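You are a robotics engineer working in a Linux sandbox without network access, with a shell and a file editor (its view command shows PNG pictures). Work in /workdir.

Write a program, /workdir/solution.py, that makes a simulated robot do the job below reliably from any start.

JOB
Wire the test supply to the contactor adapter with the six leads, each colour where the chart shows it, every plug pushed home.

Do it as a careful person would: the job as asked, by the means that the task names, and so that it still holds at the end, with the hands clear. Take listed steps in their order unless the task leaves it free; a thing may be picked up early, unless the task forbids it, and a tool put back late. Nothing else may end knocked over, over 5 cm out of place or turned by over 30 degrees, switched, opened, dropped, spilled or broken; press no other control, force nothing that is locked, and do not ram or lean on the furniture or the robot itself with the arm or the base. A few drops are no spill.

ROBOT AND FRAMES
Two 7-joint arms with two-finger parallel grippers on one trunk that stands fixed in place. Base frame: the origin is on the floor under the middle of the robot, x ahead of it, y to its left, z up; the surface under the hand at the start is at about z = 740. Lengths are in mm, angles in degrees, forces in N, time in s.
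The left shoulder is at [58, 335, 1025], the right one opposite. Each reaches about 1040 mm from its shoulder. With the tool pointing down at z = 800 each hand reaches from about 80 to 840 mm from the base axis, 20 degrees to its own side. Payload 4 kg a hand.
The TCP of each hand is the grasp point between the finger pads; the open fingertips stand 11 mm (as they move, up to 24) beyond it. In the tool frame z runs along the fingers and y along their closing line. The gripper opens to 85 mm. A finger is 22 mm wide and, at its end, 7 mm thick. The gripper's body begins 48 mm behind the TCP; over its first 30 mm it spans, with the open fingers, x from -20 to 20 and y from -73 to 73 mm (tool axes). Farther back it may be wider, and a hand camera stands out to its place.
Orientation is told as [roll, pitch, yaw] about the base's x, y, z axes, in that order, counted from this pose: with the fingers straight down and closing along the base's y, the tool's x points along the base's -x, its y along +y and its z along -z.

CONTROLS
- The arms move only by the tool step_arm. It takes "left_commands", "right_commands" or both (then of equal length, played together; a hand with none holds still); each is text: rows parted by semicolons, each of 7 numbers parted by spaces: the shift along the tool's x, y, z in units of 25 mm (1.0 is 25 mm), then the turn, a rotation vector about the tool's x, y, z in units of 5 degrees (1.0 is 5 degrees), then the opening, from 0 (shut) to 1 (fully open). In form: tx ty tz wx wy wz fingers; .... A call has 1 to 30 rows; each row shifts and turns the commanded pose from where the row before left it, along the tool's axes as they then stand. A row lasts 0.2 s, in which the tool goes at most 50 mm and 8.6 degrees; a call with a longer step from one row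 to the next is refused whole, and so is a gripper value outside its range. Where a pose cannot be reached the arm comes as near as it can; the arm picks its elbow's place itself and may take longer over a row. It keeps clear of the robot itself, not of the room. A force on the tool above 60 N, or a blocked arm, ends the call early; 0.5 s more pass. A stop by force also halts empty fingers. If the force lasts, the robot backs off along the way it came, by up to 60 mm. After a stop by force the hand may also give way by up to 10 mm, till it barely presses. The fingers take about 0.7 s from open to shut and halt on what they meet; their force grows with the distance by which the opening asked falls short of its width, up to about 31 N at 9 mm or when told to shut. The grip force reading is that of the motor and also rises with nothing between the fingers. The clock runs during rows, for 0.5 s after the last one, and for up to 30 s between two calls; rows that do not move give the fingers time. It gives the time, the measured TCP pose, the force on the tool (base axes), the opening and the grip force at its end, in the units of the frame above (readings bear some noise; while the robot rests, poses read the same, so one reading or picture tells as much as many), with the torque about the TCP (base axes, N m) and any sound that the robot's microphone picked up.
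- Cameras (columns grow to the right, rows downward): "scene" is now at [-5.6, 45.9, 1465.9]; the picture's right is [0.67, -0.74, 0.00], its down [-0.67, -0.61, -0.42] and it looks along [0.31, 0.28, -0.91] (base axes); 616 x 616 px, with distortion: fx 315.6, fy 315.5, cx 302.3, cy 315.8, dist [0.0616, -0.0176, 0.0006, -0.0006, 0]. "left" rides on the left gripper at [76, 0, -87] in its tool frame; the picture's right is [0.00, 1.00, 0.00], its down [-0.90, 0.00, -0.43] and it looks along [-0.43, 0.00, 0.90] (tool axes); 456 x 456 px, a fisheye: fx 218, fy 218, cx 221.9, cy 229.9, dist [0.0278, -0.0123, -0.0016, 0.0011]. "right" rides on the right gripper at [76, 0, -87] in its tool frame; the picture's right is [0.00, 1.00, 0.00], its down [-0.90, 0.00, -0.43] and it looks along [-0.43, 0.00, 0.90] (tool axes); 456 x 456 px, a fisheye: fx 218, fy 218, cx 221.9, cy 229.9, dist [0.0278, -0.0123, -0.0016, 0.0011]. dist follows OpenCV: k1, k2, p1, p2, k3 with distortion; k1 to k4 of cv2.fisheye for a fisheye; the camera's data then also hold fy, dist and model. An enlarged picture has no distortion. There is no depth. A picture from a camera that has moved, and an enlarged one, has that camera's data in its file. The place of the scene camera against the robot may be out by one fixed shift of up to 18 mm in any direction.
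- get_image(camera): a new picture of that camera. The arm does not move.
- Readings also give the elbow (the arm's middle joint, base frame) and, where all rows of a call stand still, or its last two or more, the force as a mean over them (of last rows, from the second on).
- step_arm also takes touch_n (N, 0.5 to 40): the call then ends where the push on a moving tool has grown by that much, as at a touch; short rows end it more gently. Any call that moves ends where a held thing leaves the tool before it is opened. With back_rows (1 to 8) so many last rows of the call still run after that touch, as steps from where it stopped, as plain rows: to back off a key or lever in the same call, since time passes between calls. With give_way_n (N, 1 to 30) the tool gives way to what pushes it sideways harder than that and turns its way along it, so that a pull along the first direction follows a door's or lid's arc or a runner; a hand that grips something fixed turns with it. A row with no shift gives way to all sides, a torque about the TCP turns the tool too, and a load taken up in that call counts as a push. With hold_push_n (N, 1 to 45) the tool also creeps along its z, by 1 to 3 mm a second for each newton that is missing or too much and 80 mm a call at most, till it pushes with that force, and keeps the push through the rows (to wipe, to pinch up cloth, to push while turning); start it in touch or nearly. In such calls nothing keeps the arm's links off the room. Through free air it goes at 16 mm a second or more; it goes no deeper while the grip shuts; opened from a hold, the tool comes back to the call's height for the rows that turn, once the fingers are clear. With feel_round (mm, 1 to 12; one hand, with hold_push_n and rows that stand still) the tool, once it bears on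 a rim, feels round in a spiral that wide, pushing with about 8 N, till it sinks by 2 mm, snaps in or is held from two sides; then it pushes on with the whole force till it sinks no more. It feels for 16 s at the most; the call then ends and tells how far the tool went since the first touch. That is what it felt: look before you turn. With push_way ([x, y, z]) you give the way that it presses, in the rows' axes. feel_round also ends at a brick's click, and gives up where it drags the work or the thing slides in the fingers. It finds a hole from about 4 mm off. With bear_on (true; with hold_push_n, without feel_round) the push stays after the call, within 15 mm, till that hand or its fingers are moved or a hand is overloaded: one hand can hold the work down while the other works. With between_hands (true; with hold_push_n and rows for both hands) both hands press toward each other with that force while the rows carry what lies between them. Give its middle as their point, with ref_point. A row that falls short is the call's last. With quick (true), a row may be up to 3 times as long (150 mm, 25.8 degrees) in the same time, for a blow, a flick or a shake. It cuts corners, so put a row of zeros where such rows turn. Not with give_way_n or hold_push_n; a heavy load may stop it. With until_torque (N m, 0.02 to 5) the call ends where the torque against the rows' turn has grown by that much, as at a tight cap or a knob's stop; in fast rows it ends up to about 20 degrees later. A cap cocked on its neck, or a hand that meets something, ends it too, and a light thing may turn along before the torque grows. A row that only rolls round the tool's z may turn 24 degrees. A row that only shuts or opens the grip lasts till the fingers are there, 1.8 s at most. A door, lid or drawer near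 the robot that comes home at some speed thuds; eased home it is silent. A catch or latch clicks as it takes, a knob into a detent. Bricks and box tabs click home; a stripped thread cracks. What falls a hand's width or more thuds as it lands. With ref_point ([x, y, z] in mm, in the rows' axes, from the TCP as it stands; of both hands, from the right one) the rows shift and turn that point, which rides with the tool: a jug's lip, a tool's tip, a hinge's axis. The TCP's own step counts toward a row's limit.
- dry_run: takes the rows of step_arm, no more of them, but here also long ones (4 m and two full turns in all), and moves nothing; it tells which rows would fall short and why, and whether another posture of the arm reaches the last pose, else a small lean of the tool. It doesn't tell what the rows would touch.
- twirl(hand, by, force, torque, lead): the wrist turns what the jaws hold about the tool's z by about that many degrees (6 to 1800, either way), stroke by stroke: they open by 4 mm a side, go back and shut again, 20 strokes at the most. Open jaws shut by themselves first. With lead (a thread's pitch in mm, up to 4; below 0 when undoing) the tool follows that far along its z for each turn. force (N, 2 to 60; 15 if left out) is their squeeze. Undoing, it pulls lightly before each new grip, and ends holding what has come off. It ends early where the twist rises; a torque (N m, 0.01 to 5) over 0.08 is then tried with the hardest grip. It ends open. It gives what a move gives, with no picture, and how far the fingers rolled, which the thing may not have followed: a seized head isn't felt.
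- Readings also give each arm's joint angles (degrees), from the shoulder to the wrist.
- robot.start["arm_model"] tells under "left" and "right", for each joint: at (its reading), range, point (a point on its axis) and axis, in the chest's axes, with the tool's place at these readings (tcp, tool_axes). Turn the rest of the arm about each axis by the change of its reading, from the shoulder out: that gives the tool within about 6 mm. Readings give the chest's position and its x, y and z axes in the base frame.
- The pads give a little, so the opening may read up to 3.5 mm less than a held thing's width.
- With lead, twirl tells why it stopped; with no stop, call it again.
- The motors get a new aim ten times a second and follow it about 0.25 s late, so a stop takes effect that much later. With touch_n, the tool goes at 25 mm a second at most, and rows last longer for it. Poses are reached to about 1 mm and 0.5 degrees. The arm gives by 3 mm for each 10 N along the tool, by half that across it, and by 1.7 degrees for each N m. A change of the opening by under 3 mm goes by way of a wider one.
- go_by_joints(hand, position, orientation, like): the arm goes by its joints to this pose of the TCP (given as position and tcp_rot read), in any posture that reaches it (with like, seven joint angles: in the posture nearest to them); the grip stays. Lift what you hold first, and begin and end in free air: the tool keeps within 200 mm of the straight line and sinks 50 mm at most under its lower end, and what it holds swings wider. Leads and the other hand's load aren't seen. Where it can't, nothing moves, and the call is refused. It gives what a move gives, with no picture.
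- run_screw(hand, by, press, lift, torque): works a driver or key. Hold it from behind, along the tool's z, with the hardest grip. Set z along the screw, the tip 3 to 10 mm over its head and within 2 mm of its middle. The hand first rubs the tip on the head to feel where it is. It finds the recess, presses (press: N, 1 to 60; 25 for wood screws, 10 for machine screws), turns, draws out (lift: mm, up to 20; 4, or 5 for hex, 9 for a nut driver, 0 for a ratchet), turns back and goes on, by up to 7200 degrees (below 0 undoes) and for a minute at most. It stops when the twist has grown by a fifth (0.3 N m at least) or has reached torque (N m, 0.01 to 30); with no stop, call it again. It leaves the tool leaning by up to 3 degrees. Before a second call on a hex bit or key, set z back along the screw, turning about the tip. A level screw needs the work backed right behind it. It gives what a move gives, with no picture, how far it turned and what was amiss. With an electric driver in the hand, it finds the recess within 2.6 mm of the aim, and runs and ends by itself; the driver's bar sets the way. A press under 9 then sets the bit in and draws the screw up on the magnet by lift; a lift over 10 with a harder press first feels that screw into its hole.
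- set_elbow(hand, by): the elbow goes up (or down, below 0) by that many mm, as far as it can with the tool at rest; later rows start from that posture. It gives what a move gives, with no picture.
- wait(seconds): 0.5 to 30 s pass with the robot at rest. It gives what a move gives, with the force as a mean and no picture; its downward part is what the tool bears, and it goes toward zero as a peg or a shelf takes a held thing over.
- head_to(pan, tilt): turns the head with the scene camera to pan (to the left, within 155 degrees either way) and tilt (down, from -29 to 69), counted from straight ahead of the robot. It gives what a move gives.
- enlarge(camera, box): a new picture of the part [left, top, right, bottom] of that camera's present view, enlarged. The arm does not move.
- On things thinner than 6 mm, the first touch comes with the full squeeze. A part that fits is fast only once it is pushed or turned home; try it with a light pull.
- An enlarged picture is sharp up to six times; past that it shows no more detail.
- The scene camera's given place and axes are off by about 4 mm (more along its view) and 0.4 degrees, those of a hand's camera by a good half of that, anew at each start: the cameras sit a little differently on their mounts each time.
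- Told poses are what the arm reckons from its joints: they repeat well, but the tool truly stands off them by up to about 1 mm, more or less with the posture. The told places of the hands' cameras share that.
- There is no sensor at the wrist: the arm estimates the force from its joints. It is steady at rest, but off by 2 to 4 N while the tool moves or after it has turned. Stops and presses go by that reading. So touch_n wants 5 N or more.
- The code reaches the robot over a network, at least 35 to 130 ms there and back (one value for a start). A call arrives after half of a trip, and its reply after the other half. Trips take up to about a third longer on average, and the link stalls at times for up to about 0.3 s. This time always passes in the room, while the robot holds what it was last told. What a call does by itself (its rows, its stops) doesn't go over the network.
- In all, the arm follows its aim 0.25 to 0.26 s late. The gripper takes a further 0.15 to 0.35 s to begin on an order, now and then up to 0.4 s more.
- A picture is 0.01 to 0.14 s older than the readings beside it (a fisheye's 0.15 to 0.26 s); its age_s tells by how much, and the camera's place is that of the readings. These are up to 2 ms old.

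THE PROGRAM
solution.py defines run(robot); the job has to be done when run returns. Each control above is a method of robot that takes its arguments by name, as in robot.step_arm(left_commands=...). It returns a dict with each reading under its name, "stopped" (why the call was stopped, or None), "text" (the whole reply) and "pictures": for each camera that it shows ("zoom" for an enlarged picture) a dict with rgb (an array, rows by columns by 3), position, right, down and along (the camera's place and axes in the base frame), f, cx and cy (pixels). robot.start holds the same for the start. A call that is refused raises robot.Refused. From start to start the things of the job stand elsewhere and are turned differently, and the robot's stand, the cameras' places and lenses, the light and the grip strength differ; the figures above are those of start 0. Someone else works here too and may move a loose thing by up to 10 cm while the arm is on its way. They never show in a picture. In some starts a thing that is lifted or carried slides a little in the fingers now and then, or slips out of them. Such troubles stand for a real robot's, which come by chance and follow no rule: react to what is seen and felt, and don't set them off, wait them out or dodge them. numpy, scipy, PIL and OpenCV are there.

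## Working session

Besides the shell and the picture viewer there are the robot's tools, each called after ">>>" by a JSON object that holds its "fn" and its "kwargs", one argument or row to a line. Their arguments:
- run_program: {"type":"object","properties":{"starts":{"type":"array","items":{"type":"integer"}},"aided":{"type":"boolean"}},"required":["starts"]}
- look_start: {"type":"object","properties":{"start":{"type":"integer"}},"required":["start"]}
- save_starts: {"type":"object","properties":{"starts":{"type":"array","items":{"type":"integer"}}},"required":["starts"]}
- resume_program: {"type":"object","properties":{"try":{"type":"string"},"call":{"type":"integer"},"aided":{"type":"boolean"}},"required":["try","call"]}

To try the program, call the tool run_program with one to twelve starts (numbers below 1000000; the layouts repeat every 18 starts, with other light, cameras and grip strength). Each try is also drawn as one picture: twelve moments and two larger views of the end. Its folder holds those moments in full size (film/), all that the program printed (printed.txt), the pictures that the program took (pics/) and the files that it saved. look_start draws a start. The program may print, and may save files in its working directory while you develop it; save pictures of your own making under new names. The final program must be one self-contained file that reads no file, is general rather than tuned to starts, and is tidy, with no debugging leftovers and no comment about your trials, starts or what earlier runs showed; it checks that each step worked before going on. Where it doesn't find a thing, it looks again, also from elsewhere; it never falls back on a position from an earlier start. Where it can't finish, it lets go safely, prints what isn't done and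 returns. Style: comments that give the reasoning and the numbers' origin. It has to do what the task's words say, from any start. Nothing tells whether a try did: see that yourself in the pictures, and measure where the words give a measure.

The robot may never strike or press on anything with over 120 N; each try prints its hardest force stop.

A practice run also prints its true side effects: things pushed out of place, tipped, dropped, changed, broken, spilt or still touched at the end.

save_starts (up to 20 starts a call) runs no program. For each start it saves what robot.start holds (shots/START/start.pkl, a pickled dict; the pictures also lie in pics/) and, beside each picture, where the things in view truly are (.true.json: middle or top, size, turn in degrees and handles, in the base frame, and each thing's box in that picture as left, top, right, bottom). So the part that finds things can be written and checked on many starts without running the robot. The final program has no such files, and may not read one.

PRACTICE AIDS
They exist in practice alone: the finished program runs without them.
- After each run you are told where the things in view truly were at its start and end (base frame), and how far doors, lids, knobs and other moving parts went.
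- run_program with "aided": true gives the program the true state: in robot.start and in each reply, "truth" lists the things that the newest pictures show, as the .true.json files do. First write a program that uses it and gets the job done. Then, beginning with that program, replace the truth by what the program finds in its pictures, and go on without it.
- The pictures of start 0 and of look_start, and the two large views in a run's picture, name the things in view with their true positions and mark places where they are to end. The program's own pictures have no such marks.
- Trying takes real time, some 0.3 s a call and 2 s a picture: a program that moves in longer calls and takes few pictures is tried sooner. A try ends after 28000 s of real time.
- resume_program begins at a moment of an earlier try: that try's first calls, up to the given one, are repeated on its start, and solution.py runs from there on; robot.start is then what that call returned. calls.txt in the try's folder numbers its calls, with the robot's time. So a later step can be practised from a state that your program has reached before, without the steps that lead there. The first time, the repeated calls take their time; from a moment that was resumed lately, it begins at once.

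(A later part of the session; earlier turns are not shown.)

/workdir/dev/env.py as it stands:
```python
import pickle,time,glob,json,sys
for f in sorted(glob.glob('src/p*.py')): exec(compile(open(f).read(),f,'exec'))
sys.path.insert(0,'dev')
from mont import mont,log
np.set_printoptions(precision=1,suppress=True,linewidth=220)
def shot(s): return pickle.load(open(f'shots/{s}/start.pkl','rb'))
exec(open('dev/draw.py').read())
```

```bash
cd /workdir && wc -l src/*.py dev/mock.py dev/spy.py && cat src/p0_head.py src/p1_arm.py
```

```text
   59 src/p0_head.py
  188 src/p1_arm.py
  253 src/p2_body.py
  150 src/p3_view.py
  156 src/p4_box.py
  239 src/p5_plug.py
  116 src/p6_plan.py
  441 src/p7_job.py
  110 dev/mock.py
   32 dev/spy.py
 1744 total
"""Wire the test supply to the contactor adapter with six banana leads.

The plugs lie flat and the sockets face up, so each lead is handled like this:
one hand lifts it by a plug until the other plug hangs pin down, the second hand
takes that plug out of the air, the hands swap heights and the first hand takes
its own plug anew in the same way.  Both plugs are then upright and in hand, and
each is steered into its socket with that hand's camera and pushed home.

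Lengths are in mm, angles in degrees and forces in N unless a name says otherwise.
"""
import itertools

import cv2
import numpy as np
from scipy import ndimage, optimize
from scipy.spatial.transform import Rotation

HANDS = ("left", "right")
OTHER = {"left": "right", "right": "left"}
SIDE = {"left": 1, "right": -1}
UP = np.array([0.0, 0.0, 1.0])
TABLE_Z = 740.0


class Trouble(Exception):
    """A step did not work; the message says which."""


class NoWay(Trouble):
    """A move was not begun, since the arm has no free way to its goal."""


def unit(v):
    v = np.asarray(v, float)
    return v / np.linalg.norm(v, axis=-1, keepdims=True)


def level(heading):
    """The level unit vector with this heading."""
    a = np.radians(heading)
    return np.stack([np.cos(a), np.sin(a), np.zeros_like(a)], -1)


def heading_of(v):
    return np.degrees(np.arctan2(v[1], v[0]))


def wrapped(angle):
    return (angle + 180.0) % 360.0 - 180.0


def turn(axis, radians):
    """Rotation matrices about one axis, for one angle or an array of them."""
    x, y, z = axis
    k = np.array([[0, -z, y], [z, 0, -x], [-y, x, 0]], float)
    a = np.asarray(radians, float)[..., None, None]
    return np.eye(3) + np.sin(a) * k + (1 - np.cos(a)) * (k @ k)


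# --------------------------------------------------------------------------- hand and arm

# A hand's pose is [x, y, z, heading, tilt]: the place of GRIP, the way that the side
# without the camera faces, and how far the fingers lean that way from straight down.
# The closing line is always level.
FINGERS_DOWN = np.diag([-1.0, 1.0, -1.0])
GRIP = np.array([0.0, 0.0, 14.0])   # tool frame: 10 mm short of the nearly shut fingertips
PAD_END, PAD_HALF = 24.0, 11.0      # fingertip beyond the TCP, and half a finger's width
FULL_OPEN = 85.0
AJAR = 23.0                         # 5 mm clear of a plug on each side, and still slim


def pose(place, heading, tilt):
    return np.array([*place, heading, tilt], float)


def shifted(hand_pose, by):
    return hand_pose + np.array([*by, 0.0, 0.0])


def tool_axes(hand_pose):
    heading, tilt = np.radians(hand_pose[..., 3]), np.radians(hand_pose[..., 4])
    return turn(UP, heading) @ turn((0, 1, 0), -tilt) @ FINGERS_DOWN


def tcp_of(hand_pose):
    return hand_pose[..., :3] - tool_axes(hand_pose) @ GRIP


def _hand_balls():
    """Balls (x, y, z, radius; tool frame) that fill the hand at 22 mm opening, from its outline."""
    balls = []
    for side in (-1, 1):
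        for x in (-7, 7):
            balls += [(x, side * 14, z, 4) for z in (20, 12)]                      # fingertip
            balls += [(x * 0.6, side * 17, z, 7) for z in (6, -6)]                 # finger
            balls += [(x, side * y, z, 7)                                          # outer link
                      for y, z in zip(np.linspace(37, 59, 6), np.linspace(-20, -64, 6))]
            balls += [(x * 1.6, side * 19, z, 9) for z in (-20, -36, -52)]         # inner link
        balls += [(0, side * 45, -75, 20), (0, side * 20, -70, 22),                # palm
                  (55, side * 25, -145, 24), (-47, side * 8, -96, 16)]             # wrist bulge, back box
    balls += [(80, 0, -100, 21), (52, 0, -115, 12), (-47, 0, -114, 18)]            # camera, its stalk
    balls += [(0, 0, z, 42) for z in range(-120, -300, -35)]
    return np.array(balls, float)


HAND_BALLS = _hand_balls()


def hand_balls(tcp, axes):
    """The hand's balls in the base frame, for one tool pose or an array of them."""
    centres = tcp[..., None, :] + HAND_BALLS[:, :3] @ np.swapaxes(axes, -1, -2)
    return np.concatenate([centres, np.broadcast_to(HAND_BALLS[:, 3:], (*centres.shape[:-1], 1))], -1)


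def gap_between(a, b):
    """The smallest gap between two sets of balls."""
    apart = np.linalg.norm(a[..., :, None, :3] - b[..., None, :, :3], axis=-1)
    return (apart - a[..., :, None, 3] - b[..., None, :, 3]).min((-1, -2))


def rod(a, b, radius, count):
    """Balls along a link."""
    centres = a[..., None, :] + (b - a)[..., None, :] * np.linspace(0, 1, count)[:, None]
    return np.concatenate([centres, np.full((*centres.shape[:-1], 1), float(radius))], -1)


class Arm:
    """Kinematics of one arm (joint angles in radians), to foresee joint limits and clearances."""

    def __init__(self, model, chest):
        self.at = np.radians(model["at"])
        self.low, self.high = np.radians(model["range"]).T
        self.points = np.array(model["point"]) + chest
        self.axes = unit(model["axis"])
        self.tcp = np.array(model["tcp"]) + chest
        self.tool = Rotation.from_matrix(np.array(model["tool_axes"]).T).as_matrix()
        # With all joints at zero the arm stands straight up and its axes alternate z, y, z, ...
        tcp, tool, points, axes = (v[0] for v in self.forward(np.zeros((1, 7))))
        self.sense = np.sign(axes[np.arange(7), [2, 1, 2, 1, 2, 1, 2]])
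        self.shoulder, self.tool_at_zero = points[1], tool
        self.upper, self.fore, self.hand = np.diff([points[1, 2], points[3, 2], points[5, 2], tcp[2]])
        # The mast with the head stands midway between the shoulders.
        self.mast = np.vstack([rod(chest - 290 * UP, chest + 400 * UP, 40, 18), [*(chest + 470 * UP), 90]])

    def forward(self, q):
        """TCP, tool axes, and each joint's point and axis, for rows of joint angles."""
        spin = np.broadcast_to(np.eye(3), (len(q), 3, 3))
        shift = np.zeros((len(q), 3))
        points, axes = [], []
        for j in range(7):
            points.append(spin @ self.points[j] + shift)
            axes.append(spin @ self.axes[j])
            spin = spin @ turn(self.axes[j], q[:, j] - self.at[j])
            shift = points[-1] - spin @ self.points[j]
        return spin @ self.tcp + shift, spin @ self.tool, np.stack(points, 1), np.stack(axes, 1)

    def follow(self, q, hand_pose, rounds=3):
        """Bring postures to a nearby pose with the least joint motion, as the robot does in rows.

        Gives the new postures and how far (about mm) each falls short.
        """
        place, axes_wanted = tcp_of(hand_pose), tool_axes(hand_pose)
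        for done in range(rounds + 1):
            tcp, tool, points, axes = self.forward(q)
            error = np.hstack([(place - tcp) / self.hand,
                               Rotation.from_matrix(axes_wanted @ tool.transpose(0, 2, 1)).as_rotvec()])
            if done == rounds:
                return q, np.linalg.norm(error, axis=1) * self.hand
            jac = np.concatenate([np.cross(axes, tcp[:, None] - points) / self.hand, axes], 2)
            step = jac @ np.linalg.solve(jac.transpose(0, 2, 1) @ jac + 1e-3 * np.eye(6), error[..., None])
            q = np.clip(q + step[..., 0], self.low, self.high)

    def postures(self, hand_pose):
        """Postures within the joint limits for a pose: the elbow swung to either side, the
        shoulder and wrist either way round.  Small link offsets are left out (a few degrees)."""
        tool = tool_axes(hand_pose)
        reach = tcp_of(hand_pose) - self.hand * tool[:, 2] - self.shoulder
        far = np.linalg.norm(reach)
        bend = (far ** 2 - self.upper ** 2 - self.fore ** 2) / (2 * self.upper * self.fore)
        if abs(bend) >= 1:
            return np.zeros((0, 7))
        along = reach / far
        aside = unit(np.cross(UP, along))
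        swing = np.radians(np.arange(-60, 61, 10.0))[:, None]
        foot = (far ** 2 + self.upper ** 2 - self.fore ** 2) / (2 * far)
        elbow = foot * along + np.sqrt(self.upper ** 2 - foot ** 2) * (
            np.cos(swing) * np.cross(along, aside) + np.sin(swing) * aside)
        a = np.zeros((len(elbow), 7))
        a[:, 0], a[:, 1] = np.arctan2(elbow[:, 1], elbow[:, 0]), np.arccos(elbow[:, 2] / self.upper)
        frame = turn(UP, a[:, 0]) @ turn((0, 1, 0), a[:, 1])
        fore = np.einsum("nij,ni->nj", frame, reach - elbow)
        a[:, 2], a[:, 3] = np.arctan2(fore[:, 1], fore[:, 0]), np.arccos(bend)
        frame = frame @ turn(UP, a[:, 2]) @ turn((0, 1, 0), a[:, 3])
        m = frame.transpose(0, 2, 1) @ tool @ self.tool_at_zero.T
        a[:, 4], a[:, 5] = np.arctan2(m[:, 1, 2], m[:, 0, 2]), np.arccos(np.clip(m[:, 2, 2], -1, 1))
        a[:, 6] = np.arctan2(m[:, 2, 1], -m[:, 2, 0])
        for first in (0, 4):
            flipped = a.copy()
            flipped[:, first:first + 3] = a[:, first:first + 3] * [1, -1, 1] + [np.pi, 0, np.pi]
            a = np.vstack([a, flipped])
        q = np.radians(wrapped(np.degrees(a * self.sense)))
        return q[((q > self.low) & (q < self.high)).all(1)]

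    def balls(self, q):
        """Balls that fill the whole arm; its links are about 92 mm thick."""
        tcp, tool, points, _ = self.forward(q)
        return np.concatenate([rod(points[:, 1] - 280 * UP, points[:, 1], 52, 6),
                               rod(points[:, 1], points[:, 3], 58, 9),
                               rod(points[:, 3], points[:, 5], 52, 8), hand_balls(tcp, tool)], 1)

    def strain(self, q):
        """How awkward postures are: under 1 is easy, over STRAIN_LIMIT the arm may fall short."""
        _, _, points, _ = self.forward(q)
        degrees = np.degrees(q)
        spare = np.degrees(np.minimum(q - self.low, self.high - q))
        links = np.concatenate([rod(points[:, 1], points[:, 3], 58, 6),
                                rod(points[:, 3], points[:, 5], 52, 6)], 1)

        def near(value, wanted):
            return np.maximum(0, 1 - value / wanted) ** 2

        along = unit(points[:, 5] - points[:, 1])
        elbow = points[:, 3] - points[:, 1]
        elbow_aside = np.sum(unit(elbow - along * np.sum(elbow * along, 1)[:, None])
                             * unit(np.cross(UP, along)), 1)
        return (12 * near(spare, np.array([25, 20, 25, 11, 25, 16, 25])).sum(1)
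                + 12 * near(degrees[:, 3], 45)                       # elbow stretched
                + 1.5 * near(np.abs(degrees[:, 5]), 22)              # wrist straight
                + 1.5 * near(np.abs(degrees[:, 1]), 18)              # upper arm upright
                + 12 * near(gap_between(links, self.mast), 70)
                + 0.8 * elbow_aside ** 2)

    def track(self, q, path):
        """Follow a path of poses from each posture; gives the postures on the way and the worst strain."""
        trail, worst = [], np.zeros(len(q))
        for hand_pose in path:
            before = q
            q, short = self.follow(q, hand_pose)
            whip = np.degrees(np.abs(q - before).max(1))     # a joint races near a singular posture
            worst = np.maximum(worst, self.strain(q) + 4 * short + (np.maximum(0, whip - 12) / 6) ** 2)
            trail.append(q)
        return np.array(trail), worst


STRAIN_LIMIT = 8.0
```

```bash
cd /workdir && cat src/p2_body.py
```

```text
# --------------------------------------------------------------------------- moving and looking

def change_between(a, b):
    change = b - a
    change[..., 3] = wrapped(change[..., 3])
    return change


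def path_through(poses):
    """Straight moves through poses (of one hand or both), in steps of at most 30 mm and 6 degrees."""
    path = [poses[0]]
    for goal in poses[1:]:
        change = change_between(path[-1], goal)
        count = int(np.ceil(max(np.linalg.norm(change[..., :3], axis=-1).max() / 30,
                                np.linalg.norm(change[..., 3:], axis=-1).max() / 6, 1)))
        path += list(np.linspace(path[-1], path[-1] + change, count + 1)[1:])


def crowding(gaps, wanted):
    """The cost of a move that comes nearer to something than wanted, and than its ends are."""
    return max(0, min(wanted, gaps[0], max(gaps[-1], wanted / 3)) - gaps.min()) / 2


class Body:
    """The robot: keeps its last readings, the pose that each hand was told to take, and what it holds."""

    def __init__(self, robot):
        self.robot, self.reading = robot, robot.start
        chest = np.array(robot.start["chest position"])
        self.arms = {hand: Arm(robot.start["arm_model"][hand], chest) for hand in HANDS}
        self.opening = {hand: min(FULL_OPEN, self.width(hand)) for hand in HANDS}
        self.holds = {}          # hand: how it holds a plug
        self.sounds = []
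        self.room_gap = lambda balls: (balls[..., 2] - balls[..., 3] - TABLE_Z).min(-1)
        self.aim, self.told, self.lenses, self.mounts, self.mount_errors = {}, {}, {}, {}, {}
        for camera in ("scene", *HANDS):
            picture = robot.start["pictures"].get(camera) or robot.get_image(camera=camera)["pictures"][camera]
            self.lenses[camera] = View(picture)
        for hand in HANDS:
            self.count_from_here(hand)
            lens, (tcp, axes) = self.lenses[hand], self.tool(hand)
            self.mounts[hand] = ((lens.place - tcp) @ axes, axes.T @ lens.axes)
            self.mount_errors[hand] = mount_error(lens, tcp, axes)

    # Readings

    def tool(self, hand):
        spin = Rotation.from_euler("xyz", self.reading[hand + "_tcp_rot"], degrees=True)
        return np.array(self.reading[hand + "_position"]), spin.as_matrix() @ FINGERS_DOWN

    def pose(self, hand):
        tcp, axes = self.tool(hand)
        heading = heading_of(axes[:, 1]) - 90
        return pose(tcp + axes @ GRIP, heading, np.degrees(np.arctan2(axes[:, 2] @ level(heading), -axes[2, 2])))

    def joints(self, hand):
        return np.radians([self.reading[hand + "_joint angles"]])

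    def width(self, hand):
        return self.reading[hand + "_gripper_width"]

    def has_plug(self, hand):
        """A plug's body is 13 mm thick and may read 3.5 mm less; sleeve and cable are under 8 mm."""
        return 9 < self.width(hand) < 15.5

    def note(self, reading):
        self.reading = reading
        self.sounds += [line for line in reading["text"].split("\n") if line.startswith("heard")]

    def count_from_here(self, hand):
        self.aim[hand], self.told[hand] = self.pose(hand), self.tool(hand)

    def check_holds(self):
        lost = [hand for hand in self.holds if not self.has_plug(hand)]
        for hand in lost:
            self.let_go(hand)
        if lost:
            raise Trouble(f"the plug slipped out of the {lost[0]} hand")

    # Moves

    def play(self, rows, **options):
        """Send rows of [shift in mm, turn in degrees] with each hand's present opening."""
        commands = {hand + "_commands": ";".join(
            " ".join(f"{v:.5f}" for v in (*row[:3] / 25, *row[3:] / 5, self.opening[hand] / FULL_OPEN))
            for row in rows[hand]) for hand in rows}
        self.note(self.robot.step_arm(**commands, **options))

    def set_fingers(self, hand, opening):
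        self.opening[hand] = opening
        self.play({hand: np.zeros((1, 6))})

    def grip(self, hand, how):
        self.set_fingers(hand, 0)
        if not self.has_plug(hand):
            width = self.width(hand)
            self.let_go(hand)
            raise Trouble(f"the {hand} hand shut to {width} mm instead of on a plug")
        self.holds[hand] = how

    def let_go(self, hand, opening=AJAR):
        self.holds.pop(hand, None)
        self.set_fingers(hand, opening)

    def pause(self, seconds):
        self.note(self.robot.wait(seconds=seconds))
        self.check_holds()

    def glide(self, goals, seconds=0.2, ease=0.0, rest=0, **options):
        """Move one or both hands straight to their goals; tells whether nothing stopped the move.

        With ease = 1 the speed rises and falls as one smooth wave, which hardly sets a hanging
        plug swinging once the move lasts two of its periods (1.1 s each).
        """
        changes = {hand: change_between(self.aim[hand], goal) for hand, goal in goals.items()}
        # A row may go 50 mm and turn 8.6 degrees; the first also makes up for any error in the told pose.
        least = max(max(np.linalg.norm(c[:3]) / 45, np.linalg.norm(c[3:]) / 7.8) for c in changes.values())
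        count = int(max(1, np.ceil(least * (1 + ease)), round(seconds / 0.2)))
        if count + rest > 30:                                        # too long for one call
            halfway = {hand: self.aim[hand] + change / 2 for hand, change in changes.items()}
            return (self.glide(halfway, seconds / 2, ease, **options)
                    and self.glide(goals, seconds / 2, ease, rest, **options))
        share = np.linspace(0, 1, count + 1)
        share -= ease * np.sin(2 * np.pi * share) / (2 * np.pi)
        rows = {}
        for hand, change in changes.items():
            way = self.aim[hand] + change * share[:, None]
            places, axes = tcp_of(way), tool_axes(way)
            places[0], axes[0] = self.told[hand]
            shifts = np.einsum("nij,ni->nj", axes[:-1], np.diff(places, axis=0))
            turns = Rotation.from_matrix(axes[:-1].transpose(0, 2, 1) @ axes[1:]).as_rotvec(degrees=True)
            rows[hand] = np.vstack([np.hstack([shifts, turns]), np.zeros((rest, 6))])
            self.aim[hand], self.told[hand] = way[-1], (places[-1], axes[-1])
        self.play(rows, **options)
        stopped, short = self.reading["stopped"], "as far as the arm can" in self.reading["text"]
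        if stopped or short:
            for hand in goals:
                self.count_from_here(hand)
        self.check_holds()
        if stopped and "touch_n" not in options:
            raise Trouble(f"a move was {stopped}")
        if short and not stopped and any(np.abs(change_between(self.aim[h], goals[h])).max() > 4 for h in goals):
            raise Trouble("an arm fell short of its goal")
        return not stopped

    def nudge(self, hand, by, seconds=0.2, **options):
        return self.glide({hand: shifted(self.aim[hand], by)}, seconds, **options)

    def cost_of(self, moves):
        """Rehearse straight moves, each {hand: goal}: the worst strain plus the cost of coming
        near the other arm or the room."""
        poses = [np.array([self.aim[hand] for hand in HANDS])]
        for goals in moves:
            poses.append(np.array([goals.get(hand, last) for hand, last in zip(HANDS, poses[-1])]))
        paths, cost, balls = path_through(poses), 0.0, []
        for k, hand in enumerate(HANDS):
            arm, way = self.arms[hand], self.joints(hand)
            if any(hand in goals for goals in moves):
                trail, strain = arm.track(way, paths[:, k])
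                way = trail[:, 0]
                cost = max(cost, strain[0] + self.cost_of_nearness(hand, way, arm.mast))
            balls.append(arm.balls(way))
        return cost + crowding(gap_between(*balls), 30)

    def cost_of_nearness(self, hand, way, others):
        balls = self.arms[hand].balls(way)
        room = self.room_gap(balls[:, 6:])                    # the first six are the shoulder's fixed post
        return crowding(gap_between(balls, others), 40) + max(0, min(20, room[0], room[-1]) - room.min()) / 2

    def choose_posture(self, hand, goal, then, later, stray):
        """The best posture for a goal, its cost, and whether a straight move leads to it.

        It has to be easy for the straight moves `then`, should be so for those `later`, and must be
        reached without coming near anything or going more than `stray` off the straight line.
        """
        arm, now = self.arms[hand], self.joints(hand)
        q = arm.postures(goal)
        q = np.vstack([arm.track(now, path_through([self.aim[hand], goal]))[0][-1], q[arm.strain(q) < STRAIN_LIMIT]])
        q, _ = arm.follow(q, goal, 6)
        trail, cost = arm.track(q, path_through([goal, *then]))
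        tiebreak = 1.5 + 0.5 * np.abs(q - now).max(1)
        tiebreak[0] = 0
        if len(later):
            tiebreak += 0.3 * np.minimum(arm.track(trail[-1], path_through([[goal, *then][-1], *later]))[1], 12)
        cost[0] = max(cost[0], self.cost_of([{hand: goal}]))
        others = np.vstack([self.arms[OTHER[hand]].balls(self.joints(OTHER[hand]))[0], arm.mast])
        line = np.linspace(tcp_of(self.aim[hand]), tcp_of(goal), 20)

        def rank(i):
            return cost[i] + tiebreak[i] + 100 * (cost[i] >= STRAIN_LIMIT)

        best = 0
        for i in sorted(range(1, len(q)), key=rank):
            if rank(i) < rank(best):
                way = np.linspace(now[0], q[i], 20)
                cost[i] += (self.cost_of_nearness(hand, way, others)
                            + max(0, np.linalg.norm(arm.forward(way)[0] - line, axis=1).max() - stray) / 5)
                best = min(best, i, key=rank)
        return q[best], cost[best], best == 0

    def reach(self, hand, goal, then=(), later=(), stray=150.0):
        """Go to a pose, straight or by joints, in a posture that suits the moves to follow."""
        q, cost, straight = self.choose_posture(hand, goal, then, later, stray)
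        if cost >= STRAIN_LIMIT:
            raise NoWay(f"the {hand} arm has no free way to its goal")
        if straight:
            self.glide({hand: goal}, ease=0.3)
            return
        orientation = Rotation.from_matrix(tool_axes(goal) @ FINGERS_DOWN).as_euler("xyz", degrees=True)
        try:
            self.note(self.robot.go_by_joints(hand=hand, position=tcp_of(goal).tolist(),
                                              orientation=orientation.tolist(), like=np.degrees(q).tolist()))
        except self.robot.Refused as refusal:
            raise NoWay(f"the {hand} arm refused a move: {refusal}") from None
        self.count_from_here(hand)
        self.check_holds()
        if np.abs(change_between(self.aim[hand], goal)).max() > 4:
            raise Trouble(f"the {hand} arm stopped on its way")
        self.aim[hand], self.told[hand] = goal, (tcp_of(goal), tool_axes(goal))

    # Pictures

    def lens(self, camera):
        """The camera's whole view where it now stands (its picture is an old one)."""
        lens = self.lenses[camera]
        if camera in HANDS:
            (tcp, axes), (place, spin) = self.tool(camera), self.mounts[camera]
            lens.place, lens.axes = tcp + axes @ place, axes @ spin
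        return lens

    def look_toward(self, pan):
        """Turn the head and take a wide picture."""
        self.note(self.robot.head_to(pan=float(pan), tilt=58.0))
        self.lenses["scene"] = View(self.robot.get_image(camera="scene")["pictures"]["scene"])
        return self.lenses["scene"]

    def zoom(self, camera, point, reach):
        """An enlarged picture of what lies within `reach` of a point."""
        lens = self.lens(camera)
        ray = unit(point - lens.place)
        side = unit(np.cross(lens.axes[:, 1], ray))
        rim = lens.pixels(point + reach * np.array([side, -side, np.cross(ray, side), -np.cross(ray, side)]))
        size = lens.rgb.shape[0]
        half = np.clip(np.ptp(rim, axis=0).max() / 2, 0.08 * size, 0.35 * size)
        middle = np.clip((rim.min(0) + rim.max(0)) / 2, half, size - half)
        box = np.round([*(middle - half), *(middle + half)]).astype(int).tolist()
        view = View(self.robot.enlarge(camera=camera, box=box)["pictures"]["zoom"])
        if camera in HANDS:
            view.place += self.tool(camera)[1] @ self.mount_errors[camera]
        return view
```

```bash
cd /workdir && cat src/p6_plan.py
```

```text
# --------------------------------------------------------------------------- where the hands work

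# How a hand holds a plug: as taken off the table, ready for a socket, or meant so but badly.
FLAT, UPRIGHT, ASKEW = "flat", "upright", "askew"
# An upright plug is held with the hand leaning by TILT, the least at which the cable passes the
# hand's back, and GRIP_AT from its tip, which leaves the pads 11 mm above the box when it is home.
TILT, GRIP_AT = 40.0, 40.0
# For each way of holding one plug: the hand's tilt that sends the cable out clear of it, and how
# far ahead of and below the hand the other plug's grip point then hangs.
HANGING = {FLAT: (30.0, 73.0, 305.0), UPRIGHT: (18.0, 68.0, 286.0), ASKEW: (18.0, 68.0, 286.0)}


def easiest(arm, hand_pose):
    """The strain of the easiest posture for a pose, and the arm's balls in it."""
    q = arm.postures(hand_pose)
    if not len(q):
        return np.inf, None
    strain = arm.strain(q)
    return strain.min(), arm.balls(q[[strain.argmin()]])[0]


class Station:
    """The place in front of the boxes where plugs are taken out of the air, with the hands' headings."""

    def __init__(self, place, headings):
        self.place, self.headings = place, headings

    def at(self, hand, back=0.0, up=0.0, tilt=TILT):
        return pose(self.place - back * level(self.headings[hand]) + up * UP, self.headings[hand], tilt)

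    def watching(self, hand):
        return self.at(hand, 32, 35)

    def holding(self, hand, how):
        tilt, ahead, below = HANGING[how]
        return self.at(hand, ahead, below, tilt)

    def abreast(self, hand):
        """Where the hands pass each other; leaning so, the cable between them sags away from them."""
        aside = SIDE[hand] * level(np.mean(list(self.headings.values())) + 90)
        return shifted(self.at(hand, 55, 150, 22), 62 * aside)


def choose_station(arms, bench):
    """The station where both arms are at ease, high or low, and keep clear of each other."""
    options = []
    for back, left in itertools.product((-110, -150), (-100, -50, 0, 50, 100)):
        place, stances = bench.point(back, left, 27), {}
        for hand in HANDS:
            stances[hand] = []
            for heading in bench.heading + np.arange(-75, 76, 15.0):
                station = Station(place, {hand: heading})
                strains, balls = zip(*(easiest(arms[hand], p) for p in (
                    station.watching(hand), station.holding(hand, FLAT), station.holding(hand, UPRIGHT))))
                if max(strains) < STRAIN_LIMIT:
                    stances[hand].append((max(strains) + ((heading - bench.heading) / 60) ** 2,
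                                          heading, balls[0], np.vstack(balls[1:])))
        for a, b in itertools.product(*stances.values()):
            if 40 < b[1] - a[1] < 110:
                gap = min(gap_between(a[2], b[3]), gap_between(a[3], b[2]))
                options.append((a[0] + b[0] + max(0, 70 - gap) / 8 + (left / 120) ** 2 - back / 100,
                                Station(place, dict(zip(HANDS, (a[1], b[1]))))))
    if not options:
        raise Trouble("the arms cannot both reach the place in front of the boxes")
    return min(options, key=lambda option: option[0])[1]


class Approaches:
    """What each heading of the hand costs at each socket, given the plugs that stand around it."""

    SWINGS = np.arange(-40, 41, 4.0)

    def __init__(self, arms, bench):
        self.strain, self.gap, self.gap_to = {}, {}, {}
        sockets = list(itertools.product(HANDS, range(6)))
        for hand, index in sockets:
            panel = bench.panels[hand]
            poses = np.array([pose(panel.sockets[index] + (GRIP_AT - PIN) * UP, panel.heading + swing, TILT)
                              for swing in self.SWINGS])
            balls = hand_balls(tcp_of(poses), tool_axes(poses))
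            # Each hand best comes a little from its own side, away from the other.
            self.strain[hand, index] = (np.minimum([easiest(arms[hand], p)[0] for p in poses], 50)
                                        + ((self.SWINGS + 8 * SIDE[hand]) / 40) ** 2)
            self.gap[hand, index] = bench.gap(balls)
            self.gap_to[hand, index] = {other: bench.plug_gap(balls, *other) for other in sockets}

    def best(self, socket, filled):
        """The cost and the heading (from the panel's) of the best approach."""
        gap = np.min([self.gap[socket]] + [self.gap_to[socket][other] for other in filled if other != socket], 0)
        cost = self.strain[socket] + (np.maximum(0, 10 - gap) / 4) ** 2
        return cost.min(), self.SWINGS[cost.argmin()]

    def order(self, wiring):
        """The order of the colours in which seated plugs are least in the way."""
        def cost(colours):
            sockets = [(hand, wiring[hand].index(colour)) for colour in colours for hand in HANDS]
            return sum(self.best(socket, sockets[:k])[0] for k, socket in enumerate(sockets))

        return min(itertools.permutations(COLOURS), key=cost)


def lying_grip(plug, room_gap):
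    """The pose that takes a lying plug from above, with the camera over its pin so that the cable
    leaves by the hand's free side, and the gap that the hand then has to the things around."""
    heading, options = heading_of(plug.axis), []
    for tilt in (0, -12, -24, 15, -36, 30):
        # The pads' lowest corner passes the plug's axis by 4.5 mm, 2 mm clear of the table.
        lowest = (PAD_END - GRIP[2]) * np.cos(np.radians(tilt)) + PAD_HALF * abs(np.sin(np.radians(tilt)))
        grip = pose(plug.middle + (lowest - 4.5) * UP, heading, tilt)
        balls = hand_balls(tcp_of(grip), tool_axes(grip))
        balls[:, 2] = np.maximum(balls[:, 2], plug.middle[2] + balls[:, 3] + 12)      # the surface below is no obstacle
        options.append((min(room_gap(balls), 16) - abs(tilt) / 6, grip))
    gap, grip = max(options, key=lambda option: option[0])
    return grip, gap
```

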